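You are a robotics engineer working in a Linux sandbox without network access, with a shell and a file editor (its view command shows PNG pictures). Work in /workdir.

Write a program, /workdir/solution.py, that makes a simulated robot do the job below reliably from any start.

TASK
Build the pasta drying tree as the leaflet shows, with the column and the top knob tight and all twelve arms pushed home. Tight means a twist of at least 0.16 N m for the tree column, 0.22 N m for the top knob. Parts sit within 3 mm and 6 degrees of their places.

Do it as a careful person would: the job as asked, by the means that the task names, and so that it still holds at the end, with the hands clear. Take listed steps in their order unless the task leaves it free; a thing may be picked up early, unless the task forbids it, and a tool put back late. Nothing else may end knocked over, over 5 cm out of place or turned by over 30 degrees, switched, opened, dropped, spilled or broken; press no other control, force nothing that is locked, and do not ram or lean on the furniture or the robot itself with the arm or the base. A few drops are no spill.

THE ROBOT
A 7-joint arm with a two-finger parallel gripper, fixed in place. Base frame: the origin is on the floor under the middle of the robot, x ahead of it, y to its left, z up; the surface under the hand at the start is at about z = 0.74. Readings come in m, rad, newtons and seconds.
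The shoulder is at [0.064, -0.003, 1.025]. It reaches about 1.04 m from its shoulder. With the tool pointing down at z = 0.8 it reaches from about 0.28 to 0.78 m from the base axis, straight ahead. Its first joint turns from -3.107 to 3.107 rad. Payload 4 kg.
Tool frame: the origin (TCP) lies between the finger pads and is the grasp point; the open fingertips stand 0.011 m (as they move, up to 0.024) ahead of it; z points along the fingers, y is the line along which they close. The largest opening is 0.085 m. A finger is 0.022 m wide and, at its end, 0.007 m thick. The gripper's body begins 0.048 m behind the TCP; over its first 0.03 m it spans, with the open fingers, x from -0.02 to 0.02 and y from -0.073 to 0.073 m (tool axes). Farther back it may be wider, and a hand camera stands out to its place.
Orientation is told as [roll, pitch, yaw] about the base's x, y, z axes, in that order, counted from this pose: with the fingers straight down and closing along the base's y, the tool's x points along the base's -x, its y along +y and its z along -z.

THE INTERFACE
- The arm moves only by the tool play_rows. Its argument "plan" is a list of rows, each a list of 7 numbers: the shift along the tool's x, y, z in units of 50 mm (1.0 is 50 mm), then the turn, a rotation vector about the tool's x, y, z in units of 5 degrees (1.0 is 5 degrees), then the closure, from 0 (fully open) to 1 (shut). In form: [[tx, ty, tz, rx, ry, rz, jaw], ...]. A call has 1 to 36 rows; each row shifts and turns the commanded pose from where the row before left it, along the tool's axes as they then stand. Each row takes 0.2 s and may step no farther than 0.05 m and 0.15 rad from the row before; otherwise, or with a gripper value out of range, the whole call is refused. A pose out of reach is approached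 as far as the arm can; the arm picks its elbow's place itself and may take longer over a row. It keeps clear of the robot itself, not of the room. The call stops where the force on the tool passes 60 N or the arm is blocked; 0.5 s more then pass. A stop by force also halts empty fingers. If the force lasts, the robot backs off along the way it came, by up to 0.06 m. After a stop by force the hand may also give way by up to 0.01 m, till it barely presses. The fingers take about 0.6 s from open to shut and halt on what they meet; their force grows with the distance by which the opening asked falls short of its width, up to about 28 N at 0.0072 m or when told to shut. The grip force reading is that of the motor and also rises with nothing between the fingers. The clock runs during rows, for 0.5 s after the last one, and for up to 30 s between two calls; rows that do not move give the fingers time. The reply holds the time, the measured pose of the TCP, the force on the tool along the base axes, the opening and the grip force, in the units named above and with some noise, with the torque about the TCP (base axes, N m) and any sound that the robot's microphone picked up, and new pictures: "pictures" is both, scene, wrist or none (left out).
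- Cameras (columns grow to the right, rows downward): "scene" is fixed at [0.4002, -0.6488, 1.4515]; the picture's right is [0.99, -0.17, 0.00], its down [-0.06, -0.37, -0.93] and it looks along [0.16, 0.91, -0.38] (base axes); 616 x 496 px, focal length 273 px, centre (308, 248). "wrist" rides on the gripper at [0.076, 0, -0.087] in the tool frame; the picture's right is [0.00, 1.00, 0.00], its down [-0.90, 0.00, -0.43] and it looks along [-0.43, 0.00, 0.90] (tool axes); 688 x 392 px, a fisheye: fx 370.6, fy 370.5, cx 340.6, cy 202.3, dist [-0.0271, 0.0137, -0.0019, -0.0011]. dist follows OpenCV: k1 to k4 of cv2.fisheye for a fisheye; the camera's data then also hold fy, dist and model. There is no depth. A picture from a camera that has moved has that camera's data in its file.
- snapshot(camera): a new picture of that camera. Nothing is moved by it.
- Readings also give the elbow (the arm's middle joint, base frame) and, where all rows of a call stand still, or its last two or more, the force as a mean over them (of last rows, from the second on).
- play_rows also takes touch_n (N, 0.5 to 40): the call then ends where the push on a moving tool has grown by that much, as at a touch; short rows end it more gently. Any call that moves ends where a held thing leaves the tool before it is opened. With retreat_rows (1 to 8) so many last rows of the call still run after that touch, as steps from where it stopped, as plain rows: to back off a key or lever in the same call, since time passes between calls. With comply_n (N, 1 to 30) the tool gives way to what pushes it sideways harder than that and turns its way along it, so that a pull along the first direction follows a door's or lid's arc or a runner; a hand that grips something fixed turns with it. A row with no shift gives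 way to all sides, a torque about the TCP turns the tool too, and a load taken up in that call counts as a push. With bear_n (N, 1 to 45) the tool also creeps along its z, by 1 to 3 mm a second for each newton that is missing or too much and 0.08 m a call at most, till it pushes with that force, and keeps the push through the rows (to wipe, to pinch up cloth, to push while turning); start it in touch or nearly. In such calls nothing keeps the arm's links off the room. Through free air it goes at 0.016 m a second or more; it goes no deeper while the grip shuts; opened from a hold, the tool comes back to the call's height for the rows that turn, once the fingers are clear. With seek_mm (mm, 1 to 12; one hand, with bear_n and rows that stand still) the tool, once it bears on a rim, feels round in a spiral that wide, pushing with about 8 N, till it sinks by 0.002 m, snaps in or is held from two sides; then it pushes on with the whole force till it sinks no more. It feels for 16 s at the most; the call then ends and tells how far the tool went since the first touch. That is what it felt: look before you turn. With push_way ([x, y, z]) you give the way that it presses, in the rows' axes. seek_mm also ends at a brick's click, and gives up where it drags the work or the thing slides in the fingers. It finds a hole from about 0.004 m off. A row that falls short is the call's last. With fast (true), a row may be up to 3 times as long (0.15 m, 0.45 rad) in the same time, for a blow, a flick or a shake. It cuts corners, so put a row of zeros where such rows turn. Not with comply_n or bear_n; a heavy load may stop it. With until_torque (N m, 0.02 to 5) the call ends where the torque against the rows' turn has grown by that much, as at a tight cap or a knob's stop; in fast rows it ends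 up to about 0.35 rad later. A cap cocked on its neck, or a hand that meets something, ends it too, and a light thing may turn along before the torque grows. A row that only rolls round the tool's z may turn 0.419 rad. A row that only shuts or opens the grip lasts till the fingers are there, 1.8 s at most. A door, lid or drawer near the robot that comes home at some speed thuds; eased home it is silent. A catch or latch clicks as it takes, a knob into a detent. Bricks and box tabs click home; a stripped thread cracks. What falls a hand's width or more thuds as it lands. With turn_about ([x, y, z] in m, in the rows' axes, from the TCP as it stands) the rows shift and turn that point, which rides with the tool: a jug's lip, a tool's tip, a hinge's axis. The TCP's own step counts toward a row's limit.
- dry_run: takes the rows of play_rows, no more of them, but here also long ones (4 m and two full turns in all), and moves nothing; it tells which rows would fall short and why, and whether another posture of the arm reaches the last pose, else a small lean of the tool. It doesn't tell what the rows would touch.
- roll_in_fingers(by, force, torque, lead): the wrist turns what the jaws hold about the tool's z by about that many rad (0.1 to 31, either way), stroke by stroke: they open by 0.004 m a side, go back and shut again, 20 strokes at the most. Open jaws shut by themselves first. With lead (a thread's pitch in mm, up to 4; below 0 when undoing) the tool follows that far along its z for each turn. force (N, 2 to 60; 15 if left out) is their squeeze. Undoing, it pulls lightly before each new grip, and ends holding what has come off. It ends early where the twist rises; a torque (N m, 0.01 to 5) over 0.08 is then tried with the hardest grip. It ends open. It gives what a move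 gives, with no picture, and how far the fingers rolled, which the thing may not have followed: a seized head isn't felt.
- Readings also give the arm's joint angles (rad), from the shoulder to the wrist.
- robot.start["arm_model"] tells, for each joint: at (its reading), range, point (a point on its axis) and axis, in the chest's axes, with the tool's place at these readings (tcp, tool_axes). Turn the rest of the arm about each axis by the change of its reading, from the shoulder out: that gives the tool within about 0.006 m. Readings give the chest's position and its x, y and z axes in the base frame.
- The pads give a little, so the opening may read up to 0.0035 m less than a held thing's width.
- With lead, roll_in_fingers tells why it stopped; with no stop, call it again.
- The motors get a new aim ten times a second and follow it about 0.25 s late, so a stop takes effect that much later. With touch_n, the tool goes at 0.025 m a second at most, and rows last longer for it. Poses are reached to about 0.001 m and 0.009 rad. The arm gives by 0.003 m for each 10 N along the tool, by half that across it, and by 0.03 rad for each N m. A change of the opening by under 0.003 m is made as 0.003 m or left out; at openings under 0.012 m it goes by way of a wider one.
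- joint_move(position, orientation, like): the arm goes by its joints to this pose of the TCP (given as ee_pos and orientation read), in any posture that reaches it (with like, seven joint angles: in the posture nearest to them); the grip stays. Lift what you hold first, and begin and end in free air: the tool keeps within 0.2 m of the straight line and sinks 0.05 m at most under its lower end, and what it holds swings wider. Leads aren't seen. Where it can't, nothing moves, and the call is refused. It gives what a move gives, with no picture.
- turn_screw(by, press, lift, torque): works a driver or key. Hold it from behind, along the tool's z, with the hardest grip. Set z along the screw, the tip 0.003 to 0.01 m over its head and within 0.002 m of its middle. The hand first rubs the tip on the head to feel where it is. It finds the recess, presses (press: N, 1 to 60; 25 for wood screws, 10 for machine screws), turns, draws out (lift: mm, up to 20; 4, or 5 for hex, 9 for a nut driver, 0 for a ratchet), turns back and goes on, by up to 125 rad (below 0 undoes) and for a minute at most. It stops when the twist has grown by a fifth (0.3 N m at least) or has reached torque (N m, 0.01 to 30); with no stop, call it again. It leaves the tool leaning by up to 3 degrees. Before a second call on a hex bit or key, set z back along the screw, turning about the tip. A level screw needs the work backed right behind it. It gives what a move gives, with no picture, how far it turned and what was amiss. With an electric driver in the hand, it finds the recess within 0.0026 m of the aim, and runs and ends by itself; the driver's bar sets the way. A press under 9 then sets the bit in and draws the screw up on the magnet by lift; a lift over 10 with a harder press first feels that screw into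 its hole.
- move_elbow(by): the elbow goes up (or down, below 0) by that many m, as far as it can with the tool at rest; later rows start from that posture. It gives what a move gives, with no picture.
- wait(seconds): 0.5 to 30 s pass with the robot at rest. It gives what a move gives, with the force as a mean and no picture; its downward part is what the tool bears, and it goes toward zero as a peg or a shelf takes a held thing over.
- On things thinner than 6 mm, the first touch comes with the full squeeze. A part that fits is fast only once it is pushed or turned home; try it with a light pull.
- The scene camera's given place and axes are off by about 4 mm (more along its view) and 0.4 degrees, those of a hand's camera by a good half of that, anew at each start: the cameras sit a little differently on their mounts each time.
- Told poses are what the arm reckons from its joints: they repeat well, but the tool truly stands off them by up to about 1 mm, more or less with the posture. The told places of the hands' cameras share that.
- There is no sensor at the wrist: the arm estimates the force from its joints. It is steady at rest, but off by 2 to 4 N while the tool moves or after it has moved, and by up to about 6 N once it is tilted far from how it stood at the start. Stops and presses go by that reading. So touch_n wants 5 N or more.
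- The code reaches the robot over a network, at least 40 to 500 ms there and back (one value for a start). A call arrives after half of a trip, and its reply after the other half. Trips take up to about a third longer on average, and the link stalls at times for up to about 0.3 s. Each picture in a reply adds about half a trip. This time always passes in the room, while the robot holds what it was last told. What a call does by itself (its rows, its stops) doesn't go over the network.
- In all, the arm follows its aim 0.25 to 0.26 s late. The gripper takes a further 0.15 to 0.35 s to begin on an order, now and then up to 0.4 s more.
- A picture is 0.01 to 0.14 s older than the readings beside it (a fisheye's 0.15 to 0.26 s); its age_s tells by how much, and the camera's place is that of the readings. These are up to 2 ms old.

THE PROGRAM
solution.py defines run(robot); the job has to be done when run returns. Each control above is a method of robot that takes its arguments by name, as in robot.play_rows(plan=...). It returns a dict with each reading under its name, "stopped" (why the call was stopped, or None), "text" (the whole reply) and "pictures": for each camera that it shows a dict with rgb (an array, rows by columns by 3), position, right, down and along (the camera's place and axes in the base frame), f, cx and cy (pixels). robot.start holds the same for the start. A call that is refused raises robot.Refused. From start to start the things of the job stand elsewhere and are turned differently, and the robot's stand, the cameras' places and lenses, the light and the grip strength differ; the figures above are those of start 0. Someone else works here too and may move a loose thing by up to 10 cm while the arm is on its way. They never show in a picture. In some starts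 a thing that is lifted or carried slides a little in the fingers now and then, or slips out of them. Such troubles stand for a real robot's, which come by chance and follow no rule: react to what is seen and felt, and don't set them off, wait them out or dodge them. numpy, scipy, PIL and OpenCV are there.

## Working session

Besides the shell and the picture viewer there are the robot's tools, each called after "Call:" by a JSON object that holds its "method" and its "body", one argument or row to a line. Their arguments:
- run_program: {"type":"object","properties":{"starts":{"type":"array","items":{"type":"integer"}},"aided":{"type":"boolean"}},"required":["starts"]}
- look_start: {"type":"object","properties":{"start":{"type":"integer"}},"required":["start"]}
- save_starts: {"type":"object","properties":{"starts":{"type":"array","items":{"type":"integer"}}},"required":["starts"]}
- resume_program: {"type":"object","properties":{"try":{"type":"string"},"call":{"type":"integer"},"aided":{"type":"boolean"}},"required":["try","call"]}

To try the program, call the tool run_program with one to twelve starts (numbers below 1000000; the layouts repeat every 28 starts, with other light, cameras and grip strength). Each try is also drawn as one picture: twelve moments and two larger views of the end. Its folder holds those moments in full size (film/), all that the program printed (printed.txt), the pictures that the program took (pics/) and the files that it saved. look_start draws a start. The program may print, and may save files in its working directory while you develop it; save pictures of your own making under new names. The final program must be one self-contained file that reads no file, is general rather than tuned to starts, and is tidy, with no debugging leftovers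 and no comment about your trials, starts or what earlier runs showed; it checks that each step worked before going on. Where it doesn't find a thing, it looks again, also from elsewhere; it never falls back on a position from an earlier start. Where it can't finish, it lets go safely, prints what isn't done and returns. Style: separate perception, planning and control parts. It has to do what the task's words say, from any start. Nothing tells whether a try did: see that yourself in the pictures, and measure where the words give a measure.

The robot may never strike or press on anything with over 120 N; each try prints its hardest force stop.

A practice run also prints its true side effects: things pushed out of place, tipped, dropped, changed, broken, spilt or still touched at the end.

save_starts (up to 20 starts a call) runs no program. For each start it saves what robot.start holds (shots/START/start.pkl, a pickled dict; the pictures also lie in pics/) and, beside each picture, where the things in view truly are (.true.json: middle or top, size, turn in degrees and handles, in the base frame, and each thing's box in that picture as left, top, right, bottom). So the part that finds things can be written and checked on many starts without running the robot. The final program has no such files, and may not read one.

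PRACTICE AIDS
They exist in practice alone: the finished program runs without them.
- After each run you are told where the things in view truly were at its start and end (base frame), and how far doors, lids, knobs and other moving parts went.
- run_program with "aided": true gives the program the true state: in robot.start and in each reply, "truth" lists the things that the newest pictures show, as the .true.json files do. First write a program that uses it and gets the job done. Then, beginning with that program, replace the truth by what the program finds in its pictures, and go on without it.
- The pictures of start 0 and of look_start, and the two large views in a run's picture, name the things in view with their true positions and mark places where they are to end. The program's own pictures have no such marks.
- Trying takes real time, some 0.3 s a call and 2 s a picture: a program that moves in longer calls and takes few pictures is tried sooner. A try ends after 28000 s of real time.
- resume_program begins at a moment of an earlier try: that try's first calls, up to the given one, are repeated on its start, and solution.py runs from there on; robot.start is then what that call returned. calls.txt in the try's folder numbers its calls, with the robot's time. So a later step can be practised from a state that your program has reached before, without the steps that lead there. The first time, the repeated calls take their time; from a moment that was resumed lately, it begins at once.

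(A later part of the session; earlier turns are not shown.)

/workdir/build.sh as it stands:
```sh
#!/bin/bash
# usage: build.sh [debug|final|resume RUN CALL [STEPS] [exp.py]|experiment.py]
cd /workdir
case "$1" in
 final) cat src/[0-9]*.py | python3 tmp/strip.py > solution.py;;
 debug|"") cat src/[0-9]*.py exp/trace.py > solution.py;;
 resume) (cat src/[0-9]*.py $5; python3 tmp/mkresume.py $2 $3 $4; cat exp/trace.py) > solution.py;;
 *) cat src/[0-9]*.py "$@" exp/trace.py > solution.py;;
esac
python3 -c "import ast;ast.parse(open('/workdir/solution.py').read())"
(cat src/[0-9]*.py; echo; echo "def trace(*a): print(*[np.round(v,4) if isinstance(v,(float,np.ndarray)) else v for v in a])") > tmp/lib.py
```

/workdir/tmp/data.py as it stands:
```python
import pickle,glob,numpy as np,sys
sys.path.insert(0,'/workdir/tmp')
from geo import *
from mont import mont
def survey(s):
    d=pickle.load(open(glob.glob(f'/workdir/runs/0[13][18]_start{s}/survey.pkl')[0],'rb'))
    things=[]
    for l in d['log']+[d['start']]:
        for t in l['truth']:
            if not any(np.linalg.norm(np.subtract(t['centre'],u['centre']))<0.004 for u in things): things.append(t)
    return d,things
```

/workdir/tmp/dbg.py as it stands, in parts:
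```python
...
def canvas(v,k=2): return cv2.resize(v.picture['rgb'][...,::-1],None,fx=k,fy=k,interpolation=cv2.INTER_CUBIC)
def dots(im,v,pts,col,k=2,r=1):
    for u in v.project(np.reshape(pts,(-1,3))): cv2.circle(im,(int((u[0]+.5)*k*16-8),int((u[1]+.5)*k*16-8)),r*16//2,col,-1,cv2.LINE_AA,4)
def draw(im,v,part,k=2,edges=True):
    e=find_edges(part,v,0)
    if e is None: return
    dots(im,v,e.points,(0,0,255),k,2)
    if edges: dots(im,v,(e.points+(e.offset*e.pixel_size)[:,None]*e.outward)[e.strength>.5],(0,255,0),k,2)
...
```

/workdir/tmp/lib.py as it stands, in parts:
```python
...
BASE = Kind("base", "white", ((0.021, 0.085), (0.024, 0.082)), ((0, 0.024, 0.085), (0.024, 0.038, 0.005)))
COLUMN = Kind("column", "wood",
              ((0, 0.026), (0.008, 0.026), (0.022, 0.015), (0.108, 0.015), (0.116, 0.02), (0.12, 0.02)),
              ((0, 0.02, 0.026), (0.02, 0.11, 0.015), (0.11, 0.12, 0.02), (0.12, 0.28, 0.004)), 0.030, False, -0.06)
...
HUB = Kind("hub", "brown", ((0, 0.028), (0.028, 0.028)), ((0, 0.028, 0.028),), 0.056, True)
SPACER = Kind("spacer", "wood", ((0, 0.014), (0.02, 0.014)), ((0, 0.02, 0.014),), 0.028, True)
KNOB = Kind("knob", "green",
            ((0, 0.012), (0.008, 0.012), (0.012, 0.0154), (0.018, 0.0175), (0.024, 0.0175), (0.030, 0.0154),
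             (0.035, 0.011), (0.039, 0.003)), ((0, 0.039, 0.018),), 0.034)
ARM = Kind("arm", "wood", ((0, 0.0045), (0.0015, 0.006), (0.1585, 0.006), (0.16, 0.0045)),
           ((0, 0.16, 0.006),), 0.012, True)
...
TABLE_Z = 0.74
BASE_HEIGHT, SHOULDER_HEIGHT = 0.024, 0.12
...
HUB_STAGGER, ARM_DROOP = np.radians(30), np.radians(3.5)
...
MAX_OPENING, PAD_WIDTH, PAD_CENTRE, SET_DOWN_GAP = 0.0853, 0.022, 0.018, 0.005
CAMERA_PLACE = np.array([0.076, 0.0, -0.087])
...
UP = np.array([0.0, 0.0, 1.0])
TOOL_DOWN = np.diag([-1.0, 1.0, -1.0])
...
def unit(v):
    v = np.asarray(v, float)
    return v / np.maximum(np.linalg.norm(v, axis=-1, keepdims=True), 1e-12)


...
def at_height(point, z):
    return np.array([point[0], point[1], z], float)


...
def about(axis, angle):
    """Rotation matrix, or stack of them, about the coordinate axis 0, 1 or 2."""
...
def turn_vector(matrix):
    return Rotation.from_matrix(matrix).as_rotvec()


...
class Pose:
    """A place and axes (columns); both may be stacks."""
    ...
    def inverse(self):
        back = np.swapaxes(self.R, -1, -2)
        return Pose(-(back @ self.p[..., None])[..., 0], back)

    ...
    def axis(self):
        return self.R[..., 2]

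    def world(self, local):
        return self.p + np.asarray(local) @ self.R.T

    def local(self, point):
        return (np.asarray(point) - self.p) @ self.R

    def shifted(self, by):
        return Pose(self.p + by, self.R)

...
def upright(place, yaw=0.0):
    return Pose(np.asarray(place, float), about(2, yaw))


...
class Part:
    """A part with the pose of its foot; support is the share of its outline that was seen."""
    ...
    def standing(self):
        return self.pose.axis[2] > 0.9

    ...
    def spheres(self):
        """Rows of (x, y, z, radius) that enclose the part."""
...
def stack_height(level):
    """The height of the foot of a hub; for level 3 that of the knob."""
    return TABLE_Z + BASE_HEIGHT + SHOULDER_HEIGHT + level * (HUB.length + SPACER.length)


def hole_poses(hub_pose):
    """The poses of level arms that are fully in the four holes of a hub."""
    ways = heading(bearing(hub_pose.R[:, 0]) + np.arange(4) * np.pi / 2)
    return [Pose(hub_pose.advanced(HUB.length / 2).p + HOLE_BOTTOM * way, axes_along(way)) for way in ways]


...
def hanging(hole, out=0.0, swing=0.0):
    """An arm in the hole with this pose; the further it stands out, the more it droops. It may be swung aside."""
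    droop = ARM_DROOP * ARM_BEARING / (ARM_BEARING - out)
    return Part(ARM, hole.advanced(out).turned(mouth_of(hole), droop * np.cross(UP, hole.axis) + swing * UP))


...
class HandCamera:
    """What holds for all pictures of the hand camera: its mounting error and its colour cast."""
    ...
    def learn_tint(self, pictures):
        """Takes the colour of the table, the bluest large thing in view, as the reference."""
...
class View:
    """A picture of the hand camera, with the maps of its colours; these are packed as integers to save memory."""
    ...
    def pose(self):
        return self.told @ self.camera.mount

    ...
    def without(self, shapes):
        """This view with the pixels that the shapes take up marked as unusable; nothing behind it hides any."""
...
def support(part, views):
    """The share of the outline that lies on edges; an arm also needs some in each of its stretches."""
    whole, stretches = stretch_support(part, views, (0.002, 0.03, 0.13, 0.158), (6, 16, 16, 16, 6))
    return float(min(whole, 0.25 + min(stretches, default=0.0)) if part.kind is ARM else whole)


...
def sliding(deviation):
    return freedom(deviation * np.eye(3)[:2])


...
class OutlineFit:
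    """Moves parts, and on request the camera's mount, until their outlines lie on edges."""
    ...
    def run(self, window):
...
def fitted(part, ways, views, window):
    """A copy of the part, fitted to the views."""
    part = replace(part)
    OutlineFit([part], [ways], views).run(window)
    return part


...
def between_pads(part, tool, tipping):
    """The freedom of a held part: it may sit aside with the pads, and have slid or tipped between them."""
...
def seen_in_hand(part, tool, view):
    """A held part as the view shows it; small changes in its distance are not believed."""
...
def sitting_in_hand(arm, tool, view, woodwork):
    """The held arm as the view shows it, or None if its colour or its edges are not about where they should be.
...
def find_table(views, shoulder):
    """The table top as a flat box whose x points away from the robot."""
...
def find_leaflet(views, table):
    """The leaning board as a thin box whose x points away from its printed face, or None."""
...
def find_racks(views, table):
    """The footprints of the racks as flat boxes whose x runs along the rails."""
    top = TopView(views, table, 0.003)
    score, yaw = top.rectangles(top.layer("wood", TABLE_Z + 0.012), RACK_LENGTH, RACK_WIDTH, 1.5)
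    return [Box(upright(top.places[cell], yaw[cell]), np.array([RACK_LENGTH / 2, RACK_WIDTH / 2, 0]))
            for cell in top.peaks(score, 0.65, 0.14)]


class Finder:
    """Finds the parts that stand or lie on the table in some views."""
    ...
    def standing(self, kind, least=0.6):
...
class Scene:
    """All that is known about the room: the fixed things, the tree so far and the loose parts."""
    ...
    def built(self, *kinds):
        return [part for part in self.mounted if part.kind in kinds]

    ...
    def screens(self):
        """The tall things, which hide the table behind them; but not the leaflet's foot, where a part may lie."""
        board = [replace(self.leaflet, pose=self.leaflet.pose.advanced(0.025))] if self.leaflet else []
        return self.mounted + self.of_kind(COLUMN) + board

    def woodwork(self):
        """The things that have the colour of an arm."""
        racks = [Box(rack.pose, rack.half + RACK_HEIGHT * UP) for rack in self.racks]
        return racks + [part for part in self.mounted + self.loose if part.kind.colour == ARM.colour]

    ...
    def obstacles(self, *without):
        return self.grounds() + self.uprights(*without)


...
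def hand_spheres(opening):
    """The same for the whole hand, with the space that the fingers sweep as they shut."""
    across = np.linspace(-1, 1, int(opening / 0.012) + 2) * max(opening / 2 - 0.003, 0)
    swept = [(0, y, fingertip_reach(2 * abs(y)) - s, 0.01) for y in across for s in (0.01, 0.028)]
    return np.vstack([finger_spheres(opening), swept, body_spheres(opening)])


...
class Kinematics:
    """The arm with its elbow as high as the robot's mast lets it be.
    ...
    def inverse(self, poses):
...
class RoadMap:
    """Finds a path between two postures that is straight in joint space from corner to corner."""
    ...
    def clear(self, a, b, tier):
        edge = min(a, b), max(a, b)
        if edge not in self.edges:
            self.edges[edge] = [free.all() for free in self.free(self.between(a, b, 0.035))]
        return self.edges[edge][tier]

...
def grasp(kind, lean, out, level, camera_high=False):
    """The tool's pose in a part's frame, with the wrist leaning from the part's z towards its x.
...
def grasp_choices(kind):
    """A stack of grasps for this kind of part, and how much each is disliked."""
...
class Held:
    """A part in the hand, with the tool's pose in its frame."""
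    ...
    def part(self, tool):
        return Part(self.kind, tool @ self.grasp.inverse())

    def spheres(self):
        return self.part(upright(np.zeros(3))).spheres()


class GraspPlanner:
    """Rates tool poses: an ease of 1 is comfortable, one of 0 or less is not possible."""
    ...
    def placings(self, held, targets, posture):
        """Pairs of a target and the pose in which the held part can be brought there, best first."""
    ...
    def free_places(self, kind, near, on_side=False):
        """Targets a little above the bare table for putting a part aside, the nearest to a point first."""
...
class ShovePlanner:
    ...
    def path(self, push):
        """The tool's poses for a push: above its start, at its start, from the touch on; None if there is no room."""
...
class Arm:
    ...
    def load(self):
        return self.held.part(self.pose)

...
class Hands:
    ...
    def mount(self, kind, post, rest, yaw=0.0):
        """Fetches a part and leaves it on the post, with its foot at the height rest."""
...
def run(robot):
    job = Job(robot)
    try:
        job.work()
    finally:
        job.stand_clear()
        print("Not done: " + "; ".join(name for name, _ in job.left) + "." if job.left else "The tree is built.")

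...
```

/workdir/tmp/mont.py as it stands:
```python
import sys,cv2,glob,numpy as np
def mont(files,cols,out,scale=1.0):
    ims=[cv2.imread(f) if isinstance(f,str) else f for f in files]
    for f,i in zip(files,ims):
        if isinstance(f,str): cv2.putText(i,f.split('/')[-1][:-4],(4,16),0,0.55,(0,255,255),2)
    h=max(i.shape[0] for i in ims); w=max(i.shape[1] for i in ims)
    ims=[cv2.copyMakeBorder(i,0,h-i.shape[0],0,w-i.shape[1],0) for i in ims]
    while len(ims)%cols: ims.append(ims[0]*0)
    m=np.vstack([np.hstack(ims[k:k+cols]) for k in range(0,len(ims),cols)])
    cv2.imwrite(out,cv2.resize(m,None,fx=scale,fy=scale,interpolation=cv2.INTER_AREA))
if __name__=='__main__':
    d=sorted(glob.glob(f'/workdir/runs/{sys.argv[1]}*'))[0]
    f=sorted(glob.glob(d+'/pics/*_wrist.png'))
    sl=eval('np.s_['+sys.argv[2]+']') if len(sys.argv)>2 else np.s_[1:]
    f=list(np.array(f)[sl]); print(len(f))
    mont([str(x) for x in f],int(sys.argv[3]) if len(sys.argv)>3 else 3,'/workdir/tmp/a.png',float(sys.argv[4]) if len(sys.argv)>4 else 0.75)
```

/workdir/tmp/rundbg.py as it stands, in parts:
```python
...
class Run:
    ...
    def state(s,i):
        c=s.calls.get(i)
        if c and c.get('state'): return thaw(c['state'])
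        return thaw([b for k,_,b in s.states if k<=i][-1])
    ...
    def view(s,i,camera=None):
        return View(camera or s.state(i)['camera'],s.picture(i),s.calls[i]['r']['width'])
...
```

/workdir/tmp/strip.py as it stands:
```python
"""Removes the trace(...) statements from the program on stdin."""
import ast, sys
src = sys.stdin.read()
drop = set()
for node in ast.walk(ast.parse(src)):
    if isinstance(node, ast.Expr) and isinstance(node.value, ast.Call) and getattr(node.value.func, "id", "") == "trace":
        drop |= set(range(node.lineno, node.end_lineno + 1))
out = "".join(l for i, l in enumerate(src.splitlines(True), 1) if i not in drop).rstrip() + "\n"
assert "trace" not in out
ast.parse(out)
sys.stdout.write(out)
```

```bash
cd /workdir; cat tmp/rundbg.py; cat tmp/dbg.py | head -60; cat tmp/ed.py; nproc; sed -n '/^505/,$p' runs/080_start640/calls.txt | head -5; ls runs
```

```text
import sys; sys.path.insert(0,'/workdir/tmp')
import pickle, io, glob
import lib
from lib import *
from dbg import canvas, dots, draw, crop, mont
np.set_printoptions(precision=4,suppress=True,linewidth=200)
class _U(pickle.Unpickler):
    def persistent_load(s,pid): return getattr(lib,pid[1])
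def thaw(b): return None if b is None else _U(io.BytesIO(b)).load()
def stream(f):
    out=[]
    try:
        with open(f,'rb') as h:
            while True: out.append(pickle.load(h))
    except (EOFError,FileNotFoundError): pass
    return out
class Run:
    def __init__(s,name):
        s.dir=sorted(glob.glob(f'/workdir/runs/{name}*'))[0]
        s.calls={c['i']:c for c in stream(s.dir+'/calls.pkl')}
        s.states=stream(s.dir+'/states.pkl')
        s.pics=[i for i,c in s.calls.items() if c['pic']]
        s.files=dict(zip(s.pics,sorted(glob.glob(s.dir+'/pics/*_wrist.png'),key=lambda f:int(f.split('/')[-1].split('_')[0]))[1:]))
    def pose(s,i):
        r=s.calls[i]['r']; return Pose(np.array(r['ee_pos']),Rotation.from_euler('xyz',r['orientation']).as_matrix()@TOOL_DOWN)
    def state(s,i):
        c=s.calls.get(i)
        if c and c.get('state'): return thaw(c['state'])
        return thaw([b for k,_,b in s.states if k<=i][-1])
    def picture(s,i):
        p=dict(s.calls[i]['pic']); p['rgb']=cv2.imread(s.files[i])[...,::-1].copy(); return p
    def view(s,i,camera=None):
        return View(camera or s.state(i)['camera'],s.picture(i),s.calls[i]['r']['width'])
    def truth(s,i,name=''):
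        return [t for t in s.calls[i]['r'].get('truth',[]) if name in t['name']]
    def arm(s,i):
        st=s.state(i); a=Arm.__new__(Arm); a.kin=st['kin']; a.closure=st['closure']; a.read(s.calls[i]['r']); a.aim=a.pose; return a
import sys; sys.path.insert(0,'/workdir/tmp')
import data, geo
from mont import mont
from lib import *
import lib
np.set_printoptions(precision=4,suppress=True,linewidth=200)
def canvas(v,k=2): return cv2.resize(v.picture['rgb'][...,::-1],None,fx=k,fy=k,interpolation=cv2.INTER_CUBIC)
def dots(im,v,pts,col,k=2,r=1):
    for u in v.project(np.reshape(pts,(-1,3))): cv2.circle(im,(int((u[0]+.5)*k*16-8),int((u[1]+.5)*k*16-8)),r*16//2,col,-1,cv2.LINE_AA,4)
def draw(im,v,part,k=2,edges=True):
    e=find_edges(part,v,0)
    if e is None: return
    dots(im,v,e.points,(0,0,255),k,2)
    if edges: dots(im,v,(e.points+(e.offset*e.pixel_size)[:,None]*e.outward)[e.strength>.5],(0,255,0),k,2)
def crop(im,v,p,w,h,k=2):
    u=(v.project(np.reshape(p,(1,3)))[0]*k).astype(int); im=cv2.copyMakeBorder(im,h,h,w,w,0)
    return im[max(0,u[1]+h//2):u[1]+h//2+h,max(0,u[0]+w//2):u[0]+w//2+w].copy()
def svs(s):
    d,th=data.survey(s); cam=HandCamera(); cam.learn_tint([l['pic'] for l in d['log']])
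    return [View(cam,l['pic'],0.085) for l in d['log']],th,d
import pickle
KINDS={k.name:k for k in (BASE,COLUMN,HUB,SPACER,KNOB,ARM)}
def scene(s):
    sc,parts=pickle.load(open(f'/workdir/tmp/scene{s}.pkl','rb'))
    for p in parts: p.kind=KINDS[p.kind.name]
    sc.base=[p for p in parts if p.kind is BASE][0]
    sc.loose=[p for p in parts if p.kind is not BASE and (p.kind is not SPACER or p.support>0.6)]
    return sc,Kinematics(data.survey(s)[0]['start'])
def tree(sc):
    ax=sc.base.pose.p
    sc.mounted=[Part(COLUMN,upright(at_height(ax,TABLE_Z+BASE_HEIGHT)))]
    for l in range(3):
        sc.mounted+=[Part(HUB,upright(at_height(ax,hub_foot(l)))),Part(SPACER,upright(at_height(ax,hub_foot(l)+HUB.length)))]
    sc.mounted+=[Part(KNOB,upright(at_height(ax,hub_foot(3))))]
    sc.loose=sc.of_kind(ARM)
import glob
def cal(s):
    d=pickle.load(open(sorted(glob.glob(f'/workdir/runs/0[34][90]_start{s}/survey.pkl'))[-1],'rb'))
    cam=HandCamera(); cam.learn_tint([l['pic'] for l in d['log'] if l['tag']=='sweep'])
    things=[]
    for l in d['log']+[d['start']]:
        for t in l['truth']:
            if not any(np.linalg.norm(np.subtract(t['centre'],u['centre']))<0.004 for u in things): things.append(t)
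    vs=[View(cam,l['pic'],l['opening']) for l in d['log']]
    for v,l in zip(vs,d['log']): v.tag=l['tag']
    return cam,vs,things,d
def sub(path, old, new, count=1):
    path='/workdir/src/'+path if '/' not in path else path
    s=open(path).read(); assert old in s, (path, old); open(path,'w').write(s.replace(old,new,count))
def between(path, a, b, new):
    path='/workdir/src/'+path if '/' not in path else path
    s=open(path).read(); i=s.index(a); j=s.index(b,i) if b else len(s); open(path,'w').write(s[:i]+new+s[j:])
2
505 1291.9 s play_rows
506 1293.9 s play_rows
507 1294.7 s play_rows
508 1298.2 s play_rows
509 1299.0 s play_rows
002_start1
003_start0
004_start0
005_start0
006_start0
007_start0
008_start0
009_start0
010_start0
011_start0
011_start1
011_start2
011_start3
011_start4
011_start5
011_start6
012_start0
013_start0
014_start0
015_start0
016_start0
017_start0
018_start0
019_start0
020_start0
021_start0
022_start0
023_start0
024_start0
025_start0
026_start0
027_start0
028_start0
029_start0
030_start0
031_start0
032_start0
033_start0
034_start0
035_start0
036_start0
037_start0
038_start10
038_start11
038_start12
038_start13
038_start7
038_start8
038_start9
039_start0
039_start1
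039_start2
039_start3
039_start4
039_start5
039_start6
040_start0
041_start0
041_start1
041_start2
041_start3
042_start4
042_start5
043_start3
043_start5
044_start31
044_start33
045_start6
045_start8
046_start10
046_start8
047_start14
047_start15
048_start16
048_start17
049_start16
050_start16
051_start16
051_start17
052_start16
053_start18
053_start19
054_start20
054_start21
055_start22
055_start23
056_start24
056_start25
057_start25
058_start26
058_start27
059_start26
059_start28
060_start29
060_start30
060_start32
060_start34
061_start30
062_start20
062_start24
063_start20
064_start19
064_start20
064_start24
064_start34
065_start19
066_start35
066_start36
066_start37
066_start38
066_start39
066_start40
066_start41
066_start59
068_start36
068_start37
068_start39
068_start41
068_start501
068_start59
069_start610
069_start611
069_start612
069_start613
069_start614
069_start615
070_start614
071_start614
072_start614
073_start611
074_start616
074_start617
074_start618
074_start619
074_start620
074_start621
075_start616
075_start622
075_start623
075_start624
075_start625
075_start626
076_start626
077_start626
078_start627
078_start628
078_start629
078_start630
079_start631
079_start632
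079_start633
079_start634
079_start635
079_start636
080_start637
080_start638
080_start639
080_start640
080_start641
080_start642
```

```bash
cd /workdir; ./build.sh final; cmp solution.py tmp/final_079.py && echo same; cat > tmp/off640.py <<'E'
import sys; sys.path.insert(0,'/workdir/tmp')
import pickle, json, glob
import lib
from lib import *
np.set_printoptions(precision=4,suppress=True,linewidth=200)
D='/workdir/runs/080_start640/pics/'
def pic(n):
    p=json.load(open(D+f'{n:03d}_wrist.json')); p['rgb']=cv2.imread(D+f'{n:03d}_wrist.png')[...,::-1].copy(); return p
start=pickle.load(open('/workdir/shots/640/start.pkl','rb'))
kin=Kinematics(start)
CAM=Pose(CAMERA_PLACE, about(1,-0.445)@about(2,np.pi/2))
def told(p): return Pose(np.array(p['position']),np.array([p[k] for k in ('right','down','along')]).T)
tool0=Pose(np.array(start['ee_pos']),Rotation.from_euler('xyz',start['orientation']).as_matrix()@TOOL_DOWN)
CAM=tool0.inverse()@told(start['pictures']['wrist'])
def tool(n):
    t=told(pic(n))@CAM.inverse(); return Pose(t.p,Rotation.from_matrix(t.R).as_matrix())
if __name__=='__main__':
    ns=sorted(int(f.split('/')[-1][:3]) for f in glob.glob(D+'*_wrist.png'))
    print(ns[:22]); print([tool(n).p for n in ns[:20]])
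    sw=[5,7,10,12,15,17,20,24,26,29]
    cam=HandCamera(); cam.learn_tint([pic(n) for n in sw])
    views=[View(cam,pic(n),MAX_OPENING) for n in sw]
    scene=Scene(kin.shoulder)
    scene.table=find_table(views,kin.shoulder); scene.leaflet=find_leaflet(views,scene.table)
    scene.racks=find_racks([v.without(scene.screens()) for v in views],scene.table)
    f=Finder(views,scene); bases=f.standing(BASE); parts=bases[:1]+f.standing(HUB)[:3]
    views+=[View(cam,pic(n),MAX_OPENING) for n in (31,34,38,40,43)]
    for _ in range(2):
        fit=OutlineFit(parts,[sliding(0.01)]*len(parts),views,calibrate=True); fit.run(0.012); fit.run(0.004)
    scene.base=bases[0]
    print(scene.table,scene.leaflet,scene.racks,scene.base.pose.p,cam.mount.p,turn_vector(cam.mount.R))
    pickle.dump((scene,cam),open('/workdir/tmp/s640.pkl','wb'))
E
cd tmp; time python3 off640.py
```

```text
same
[0, 5, 7, 10, 12, 15, 17, 20, 24, 26, 29, 31, 34, 38, 40, 43, 50, 58, 91, 93, 96, 103]
[array([0.4896, 0.1711, 1.0243]), array([0.5154, 0.2646, 1.0884]), array([0.4173, 0.3859, 1.0887]), array([0.2894, 0.4747, 1.0883]), array([0.5723, 0.1195, 1.0882]), array([ 0.5849, -0.035 ,  1.0888]), array([ 0.5511, -0.1868,  1.0883]), array([ 0.4747, -0.3222,  1.0885]), array([ 0.3626, -0.4291,  1.0881]), array([ 0.2226, -0.499 ,  1.0873]), array([ 0.4638, -0.005 ,  0.9833]), array([0.4425, 0.0062, 0.8742]), array([ 0.3761, -0.0329,  0.882 ]), array([ 0.4312, -0.0854,  0.8735]), array([ 0.4535, -0.0806,  0.9837]), array([0.6325, 0.1256, 0.8638]), array([ 0.4362, -0.0293,  0.8946]), array([0.4462, 0.0076, 0.8743]), array([ 0.4825, -0.1219,  0.9301]), array([ 0.4946, -0.0228,  0.9085])]
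Box(pose=Pose(p=array([ 0.5791, -0.0276,  0.74  ]), R=array([[ 1.    ,  0.0011,  0.    ],
       [-0.0011,  1.    ,  0.    ],
       [ 0.    ,  0.    ,  1.    ]])), half=array([0.351, 0.705, 0.   ])) Box(pose=Pose(p=array([ 0.7623, -0.2888,  0.8813]), R=array([[ 0.946 ,  0.0011,  0.324 ],
       [-0.0011,  1.    , -0.0004],
       [-0.324 ,  0.    ,  0.946 ]])), half=array([0.004, 0.22 , 0.155])) [Box(pose=Pose(p=array([ 0.5217, -0.3125,  0.74  ]), R=array([[ 0.0535, -0.9986,  0.    ],
       [ 0.9986,  0.0535,  0.    ],
       [ 0.    ,  0.    ,  1.    ]])), half=array([0.13, 0.06, 0.  ])), Box(pose=Pose(p=array([0.5374, 0.2785, 0.74  ]), R=array([[ 0.0011, -1.    ,  0.    ],
       [ 1.    ,  0.0011,  0.    ],
       [ 0.    ,  0.    ,  1.    ]])), half=array([0.13, 0.06, 0.  ]))] [ 0.4351 -0.0384  0.74  ] [0.0012 0.0011 0.0038] [0.0023 0.0045 0.0002]
real	0m3.572s
user	0m4.721s
sys	0m0.360s
```

```bash
cd /workdir/tmp; cat > off640b.py <<'E'
from off640 import *
from dbg import canvas,dots,draw
scene,cam=pickle.load(open('s640.pkl','rb'))
scene.base.kind=BASE
ax=scene.base.pose.p
scene.mounted=[Part(COLUMN,upright(at_height(ax,TABLE_Z+BASE_HEIGHT)),1)]
y0=np.arctan2(0.049+0.04,0.437-0.435)
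for l in range(3):
    scene.mounted+=[Part(HUB,upright(at_height(ax,stack_height(l)),y0+l*HUB_STAGGER),1),Part(SPACER,upright(at_height(ax,stack_height(l)+HUB.length)),1)]
scene.mounted+=[Part(KNOB,upright(at_height(ax,stack_height(3))),1)]
for l,h in enumerate(scene.built(HUB)):
    for hole in hole_poses(h.pose):
        if l==2 and hole.axis@unit([-1,0.6,0])>0.8: free=hole; continue
        scene.mounted.append(hanging(hole))
planner=GraspPlanner(kin,scene)
V={n:View(cam,pic(n),0.011) for n in (574,577,580)}
G,C=grasp_choices(ARM)
t=tool(574)
sup=[support(Held(ARM,G[i]).part(t),[V[574]]) for i in range(len(C))]
best=int(np.argmax(sup))
held=Held(ARM,G[best])
if __name__=='__main__':
    print(np.sort(sup)[-5:],G[best].p,G[best].axis)
    for n in (574,577,580):
        t=tool(n); e=held.part(t)
        s=sitting_in_hand(e,t,V[n],scene.woodwork()); f=seen_in_hand(e,t,V[n])
        print(n,'sitting',s is not None,'general',f.support,e.pose.local(f.pose.p)*1e3,np.degrees(turn_vector(f.pose.R@e.pose.R.T)@t.R[:,1]))
        if n==574 and s: held=Held(ARM,s.pose.inverse()@t)
        im=canvas(V[n]); draw(im,V[n],e); dots(im,V[n],f.pose.world(np.outer(np.linspace(0,.16,20),UP)),(255,0,0),2,4); cv2.imwrite(f'o{n}.png',im)
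    for name,h in (('as taken',held),('general',Held(ARM,seen_in_hand(held.part(tool(577)),tool(577),V[577]).pose.inverse()@tool(577)))):
        t=tool(577); q=kin.inverse(t)
        fp=planner.free_places(ARM,t.p); pl=planner.placings(h,fp,q)
        print(name,len(fp),len(pl),q)
        sp=np.vstack([hand_spheres(0.011),h.spheres()])
        for target,frame in pl[:6]:
            goal=(frame@h.grasp).shifted(target.way_out)
            rm=RoadMap(kin,q,kin.inverse(goal),sp,scene.obstacles())
            legs=rm.legs(True)
            print('  ',goal.p,kin.inverse(goal),rm.end_gaps,legs and len(legs))
E
time python3 off640b.py
```

```text
[0.4663 0.4694 0.4954 0.5173 0.5567] [0.0222 0.     0.1028] [-0.9553 -0.      0.2955]
   sitting 8 [ 81.1159 100.    ] [ 4.0671 -0.5981 -0.2486]
574 sitting False general 0.8787878787878788 [11.6581 -1.0188  1.3006] 4.238739039967185
   sitting 0 [49.7286 25.1688] [ 2.4159 -0.5326 -0.3203]
577 sitting False general 0.6273597875749408 [ 18.0616  -1.4921 -63.3365] 5.198559492463347
   sitting 0 [75.0294 83.6862] [ 3.9854 -0.6343 -0.0949]
580 sitting True general 0.8467759134289847 [12.0794 -0.9933  1.4458] 4.32860974400569
as taken 30 56 [ 0.5429 -0.2639  2.0667  0.5498  1.3144  1.5392]
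   [0.4015 0.5877 0.8332] [1.1686 0.9878 1.001  0.318  1.0547 1.8286] [0.05   0.0246] 3
   [0.2884 0.205  0.8332] [0.9146 0.5052 2.0633 0.2471 0.8289 0.4654] [0.05 0.05] 3
   [0.3684 0.2455 0.8325] [0.8863 0.6662 1.7566 0.3224 1.0213 1.2965] [0.05 0.05] 4
   [0.3322 0.1816 0.8332] [0.6313 0.5697 1.9219 0.0559 0.9474 0.1146] [0.05  0.044] 5
   [ 0.3317 -0.2962  0.8332] [-0.8208  0.6922  1.6532  0.0118  1.0961  0.0284] [0.05 0.05] 3
   [0.3323 0.2716 0.8332] [0.7844 0.6632 1.7168 0.0003 1.0616 0.0008] [0.05 0.05] 3
general 30 39 [ 0.5429 -0.2639  2.0667  0.5498  1.3144  1.5392]
   [0.4638 0.5869 0.8301] [1.1172 1.0384 0.9313 0.4096 1.0304 1.8408] [0.05   0.0255] 1
   [0.2876 0.1427 0.8301] [0.8544 0.4953 2.1651 0.3536 0.8131 0.4337] [0.05 0.05] 3
   [0.2876 0.1381 0.8301] [0.6204 0.5444 2.0497 0.0801 0.9347 0.1091] [0.05   0.0257] 4
   [ 0.2882 -0.2516  0.8301] [-0.8206  0.6559  1.7932  0.0173  1.0831  0.0284] [0.05 0.05] 3
   [0.2877 0.2281 0.8301] [0.7874 0.6294 1.8535 0.0013 1.0494 0.0015] [0.05 0.05] 3
   [ 0.3184 -0.3472  0.8301] [-1.0629  0.7805  1.511  -0.198   1.2031 -0.3991] [0.05 0.05] 3
real	0m6.966s
user	0m7.073s
sys	0m0.080s
```

```bash
cd /workdir/tmp; cat > off640c.py <<'E'
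from off640b import *
import time
t=tool(574); f=seen_in_hand(held.part(t),t,V[574]); held=Held(ARM,f.pose.inverse()@t)
print(held.grasp.p,held.grasp.axis)
for n in (574,577,580):
    t=tool(n); e=held.part(t)
    s=sitting_in_hand(e,t,V[n],scene.woodwork()); f=seen_in_hand(e,t,V[n])
    print(n,'sitting',s is not None,support(e,[V[n]]),'general',f.support,e.pose.local(f.pose.p)*1e3,np.degrees(turn_vector(f.pose.R@e.pose.R.T)@t.R[:,1]))
    im=canvas(V[n]); draw(im,V[n].without(scene.woodwork()),e); dots(im,V[n],f.pose.world(np.outer(np.linspace(0,.16,20),UP)),(255,0,0),2,4); cv2.imwrite(f'o{n}.png',im)
    if n==577: bad=Held(ARM,f.pose.inverse()@t)
t=tool(577); q=kin.inverse(t)
for name,h in (('as taken',held),('general',bad)):
    t0=time.process_time()
    fp=planner.free_places(ARM,t.p); t1=time.process_time(); pl=planner.placings(h,fp,q)
    print(name,len(fp),len(pl),q,t1-t0,time.process_time()-t1,h.grasp.p,h.grasp.axis)
E
time python3 off640c.py
```

```text
[0.018  0.0008 0.1004] [-0.9309 -0.0008  0.3653]
   sitting 7 [ 86.746 100.   ] [ 0.1029 -0.0168  0.4017]
574 sitting False 0.8787878787878788 general 0.8955223880597015 [ 0.0876 -0.0424  0.9199] 0.17734021583793633
   sitting 0 [24.3519] [ 0.0127 -0.214  -0.0383]
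577 sitting False 0.4969723165035248 general 0.603474007861337 [  1.8695  -0.4992 -65.9412] 0.9480679303452781
   sitting 0 [81.4351 73.9215] [-0.5442  0.181   0.6398]
580 sitting True 0.8366993813793929 general 0.8408960279682862 [ 0.481  -0.0103  0.9388] 0.22666076217931844
as taken 30 21 [ 0.5429 -0.2639  2.0667  0.5498  1.3144  1.5392] 0.03112844199999998 0.214278113 [0.018  0.0008 0.1004] [-0.9309 -0.0008  0.3653]
general 30 39 [ 0.5429 -0.2639  2.0667  0.5498  1.3144  1.5392] 0.03164025199999987 0.230670849 [0.0188 0.0008 0.1661] [-0.9247 -0.0021  0.3807]
real	0m1.640s
user	0m1.761s
sys	0m0.062s
```

```bash
cd /workdir/tmp; python3 - <<'E'
import cv2,numpy as np
cv2.imwrite('o.png',np.hstack([cv2.imread(f'o{n}.png')[:,450:950] for n in (574,577,580)]))
E
```

```text
(no output)
```

View /workdir/tmp/o.png

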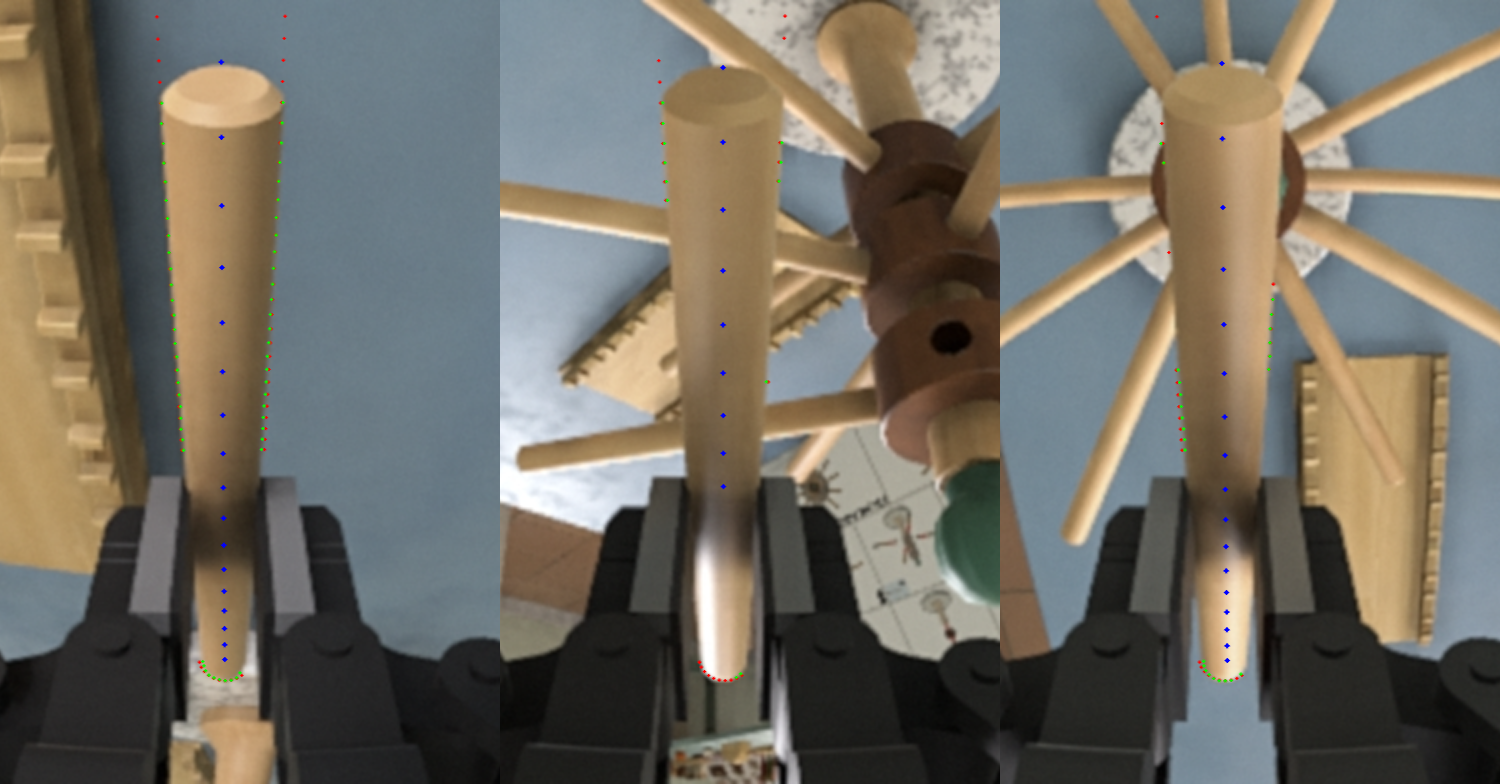

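```bash
cd /workdir/tmp; cat > off640c.py <<'E'
from off640b import *
import time
t=tool(574); print('tool axis',t.axis)
res=[]
for i in range(len(C)):
    e=Held(ARM,G[i]).part(t)
    if abs(e.pose.axis[2])<0.05:
        f=fitted(e,between_pads(e,t,0.02),[V[574]],0.005); res.append((f.support,i,f,e))
res.sort(key=lambda r:-r[0])
for s,i,f,e in res[:4]: print(s,G[i].p,G[i].axis,G[i].R[:,0],e.pose.local(f.pose.p)*1e3)
s,i,f,e=res[0]
held=Held(ARM,f.pose.inverse()@t)
print(held.grasp.p,held.grasp.axis)
for n in (574,577,580):
    t=tool(n); e=held.part(t)
    s=sitting_in_hand(e,t,V[n],scene.woodwork()); f=seen_in_hand(e,t,V[n])
    print(n,'sitting',s is not None,support(e,[V[n]]),'general',f.support,e.pose.local(f.pose.p)*1e3,np.degrees(turn_vector(f.pose.R@e.pose.R.T)@t.R[:,1]))
    im=canvas(V[n]); draw(im,V[n].without(scene.woodwork()),e); dots(im,V[n],f.pose.world(np.outer(np.linspace(0,.16,20),UP)),(255,0,0),2,4); cv2.imwrite(f'o{n}.png',im)
    if n==577: bad=Held(ARM,f.pose.inverse()@t)
t=tool(577); q=kin.inverse(t)
for name,h in (('as taken',held),('general',bad)):
    t0=time.process_time()
    fp=planner.free_places(ARM,t.p); t1=time.process_time(); pl=planner.placings(h,fp,q)
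    print(name,len(fp),len(pl),q,t1-t0,time.process_time()-t1,h.grasp.p,h.grasp.axis)
cv2.imwrite('o.png',np.hstack([cv2.imread(f'o{n}.png')[:,450:950] for n in (574,577,580)]))
E
time python3 off640c.py
```

```text
tool axis [ 0.1114  0.4306 -0.8957]
1.0 [0.0178 0.     0.0907] [-0.9004 -0.     -0.435 ] [-0.435  -0.      0.9004] [-4.2551  0.3243  2.2026]
1.0 [0.0178 0.     0.0693] [-0.9004 -0.      0.435 ] [-0.435   0.     -0.9004] [-2.8698 -1.01   -2.1951]
0.9963906644420191 [0.0223 0.     0.0907] [-0.9004 -0.     -0.435 ] [-0.435  -0.      0.9004] [-0.3278  0.3994  1.4375]
0.9963906644420191 [0.0223 0.     0.0693] [-0.9004 -0.      0.435 ] [-0.435   0.     -0.9004] [ 0.1059 -0.9889 -1.4358]
[ 0.0213 -0.0007  0.0886] [-0.8966  0.0019 -0.4427]
   sitting 0 [100. 100. 100.] [-0.352  -0.0312 -0.3257]
574 sitting True 1.0 general 0.9990718706270282 [-0.4507 -0.0217 -0.4823] -0.17797997949407915
   sitting 0 [28.3984 56.5073] [-0.2951 -0.2282 -0.6307]
577 sitting False 0.5506263775750995 general 0.6235937663547407 [-1.3862 -0.1056 79.2371] -0.240334112168
   sitting 0 [79.1349 89.4454] [0.0838 0.472  0.1803]
580 sitting True 0.8606243625176151 general 0.8890020280411522 [-0.1115  0.3879 -0.277 ] -0.2905556455857133
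as taken 30 45 [ 0.5429 -0.2639  2.0667  0.5498  1.3144  1.5392] 0.02889063100000011 0.19705018600000002 [ 0.0213 -0.0007  0.0886] [-0.8966  0.0019 -0.4427]
general 30 64 [ 0.5429 -0.2639  2.0667  0.5498  1.3144  1.5392] 0.027967919999999813 0.2134860230000002 [ 0.0228 -0.0006  0.0093] [-0.8985  0.0031 -0.439 ]
real	0m1.749s
user	0m1.905s
sys	0m0.035s
```

```bash
cd /workdir/tmp; cat > alarms.py <<'E'
from rundbg import *
import os,sys
lib.trace=lambda *a: log.append(a)
log=[]
out=[];ims=[]
runs=[d for d in sorted(glob.glob('/workdir/runs/0[67]*')) if os.path.exists(d+'/calls.pkl') and int(d.split('/')[-1][:3])>=int(sys.argv[1])]
for d in runs:
    name=d.split('/')[-1]
    try: R=Run(name)
    except Exception as e: print(name,e); continue
    n=0
    for i in R.pics:
        try: st=R.state(i)
        except Exception as e: break
        if not st or not st['held'] or st['held'].kind.name!='arm' or i not in R.files: continue
        t=R.pose(i); e=st['held'].part(t); e.kind=ARM; v=R.view(i,st['camera']); n+=1
        log.clear()
        s=sitting_in_hand(e,t,v,st['scene'].woodwork())
        if s is None:
            g=log[0]
            f=seen_in_hand(e,t,v)
            print(name,i,'gaps',g[1],np.round(g[2]),'exp %.2f gen %.2f'%(support(e,[v]),f.support),np.round(e.pose.local(f.pose.p)*1e3,1),np.round(np.degrees(turn_vector(f.pose.R@e.pose.R.T)@t.R[:,1]),1),flush=True)
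            im=canvas(v,1); dots(im,v,e.pose.world(np.outer(np.linspace(0,.16,17),UP)),(0,0,255),1,3); dots(im,v,f.pose.world(np.outer(np.linspace(0,.16,17),UP))+0.002*t.R[:,1],(255,0,0),1,3)
            im=im[:,260:430].copy(); cv2.putText(im,name[:3]+'/'+name[9:]+' '+str(i),(0,385),0,0.5,(0,255,255),1); ims.append(im)
            out.append((name,i))
    print(name,'looks',n,flush=True)
pickle.dump(out,open('alarms.pkl','wb'))
while len(ims)%12: ims.append(np.zeros_like(ims[0]))
cv2.imwrite('o.png',np.vstack([np.hstack(ims[k:k+12]) for k in range(0,len(ims),12)]))
E
time python3 alarms.py 68 | grep -v looks
```

```text
075_start616 372 gaps 38 [15. 58.] exp 0.34 gen 0.83 [-10.    1.2  56. ] 9.6
075_start616 461 gaps 0 [ 33.  92. 100.] exp 0.58 gen 0.59 [-0.6 -0.  -0.4] -0.2
075_start616 675 gaps 0 [100. 100.  32.] exp 0.39 gen 0.90 [ 0.8 -0.6  0.5] 0.7
078_start627 558 gaps 0 [81. 35.] exp 0.72 gen 0.75 [ 0.6 -0.2  0.3] -0.5
078_start628 492 gaps 0 [100.  99.  18.] exp 0.86 gen 0.88 [0.3 0.1 0.5] 0.7
real	0m12.073s
user	0m11.106s
sys	0m0.525s
```

```bash
cd /workdir/tmp; time python3 alarms.py 60 > alarms.txt; grep -v looks alarms.txt; grep looks alarms.txt | awk '{s+=$3} END {print s}'; grep looks alarms.txt | tr '\n' ';'
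```

```text
075_start616 372 gaps 38 [15. 58.] exp 0.34 gen 0.83 [-10.    1.2  56. ] 9.6
075_start616 461 gaps 0 [ 33.  92. 100.] exp 0.58 gen 0.59 [-0.6 -0.  -0.4] -0.2
075_start616 675 gaps 0 [100. 100.  32.] exp 0.39 gen 0.90 [ 0.8 -0.6  0.5] 0.7
078_start627 558 gaps 0 [81. 35.] exp 0.72 gen 0.75 [ 0.6 -0.2  0.3] -0.5
078_start628 492 gaps 0 [100.  99.  18.] exp 0.86 gen 0.88 [0.3 0.1 0.5] 0.7
258
060_start29 looks 0;060_start30 looks 0;060_start32 looks 0;060_start34 looks 0;061_start30 looks 0;062_start20 looks 0;062_start24 looks 0;063_start20 looks 0;064_start19 looks 0;064_start20 looks 0;064_start24 looks 0;064_start34 looks 0;065_start19 looks 0;066_start35 looks 0;066_start36 looks 0;066_start37 looks 0;066_start38 looks 0;066_start39 looks 0;066_start40 looks 0;066_start41 looks 0;066_start59 looks 0;068_start36 looks 0;068_start37 looks 0;068_start39 looks 0;068_start41 looks 0;068_start501 looks 0;068_start59 looks 0;069_start610 looks 0;069_start611 looks 0;069_start612 looks 0;069_start613 looks 0;069_start614 looks 0;069_start615 looks 0;070_start614 looks 0;071_start614 looks 0;072_start614 looks 0;073_start611 looks 0;074_start616 looks 0;074_start617 looks 0;074_start618 looks 0;074_start619 looks 0;074_start620 looks 0;074_start621 looks 0;075_start616 looks 28;075_start622 looks 24;075_start623 looks 24;075_start624 looks 24;075_start625 looks 31;075_start626 looks 24;076_start626 looks 0;077_start626 looks 0;078_start627 looks 30;078_start628 looks 25;078_start629 looks 24;078_start630 looks 24;
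real	0m11.804s
user	0m11.431s
sys	0m0.488s
```

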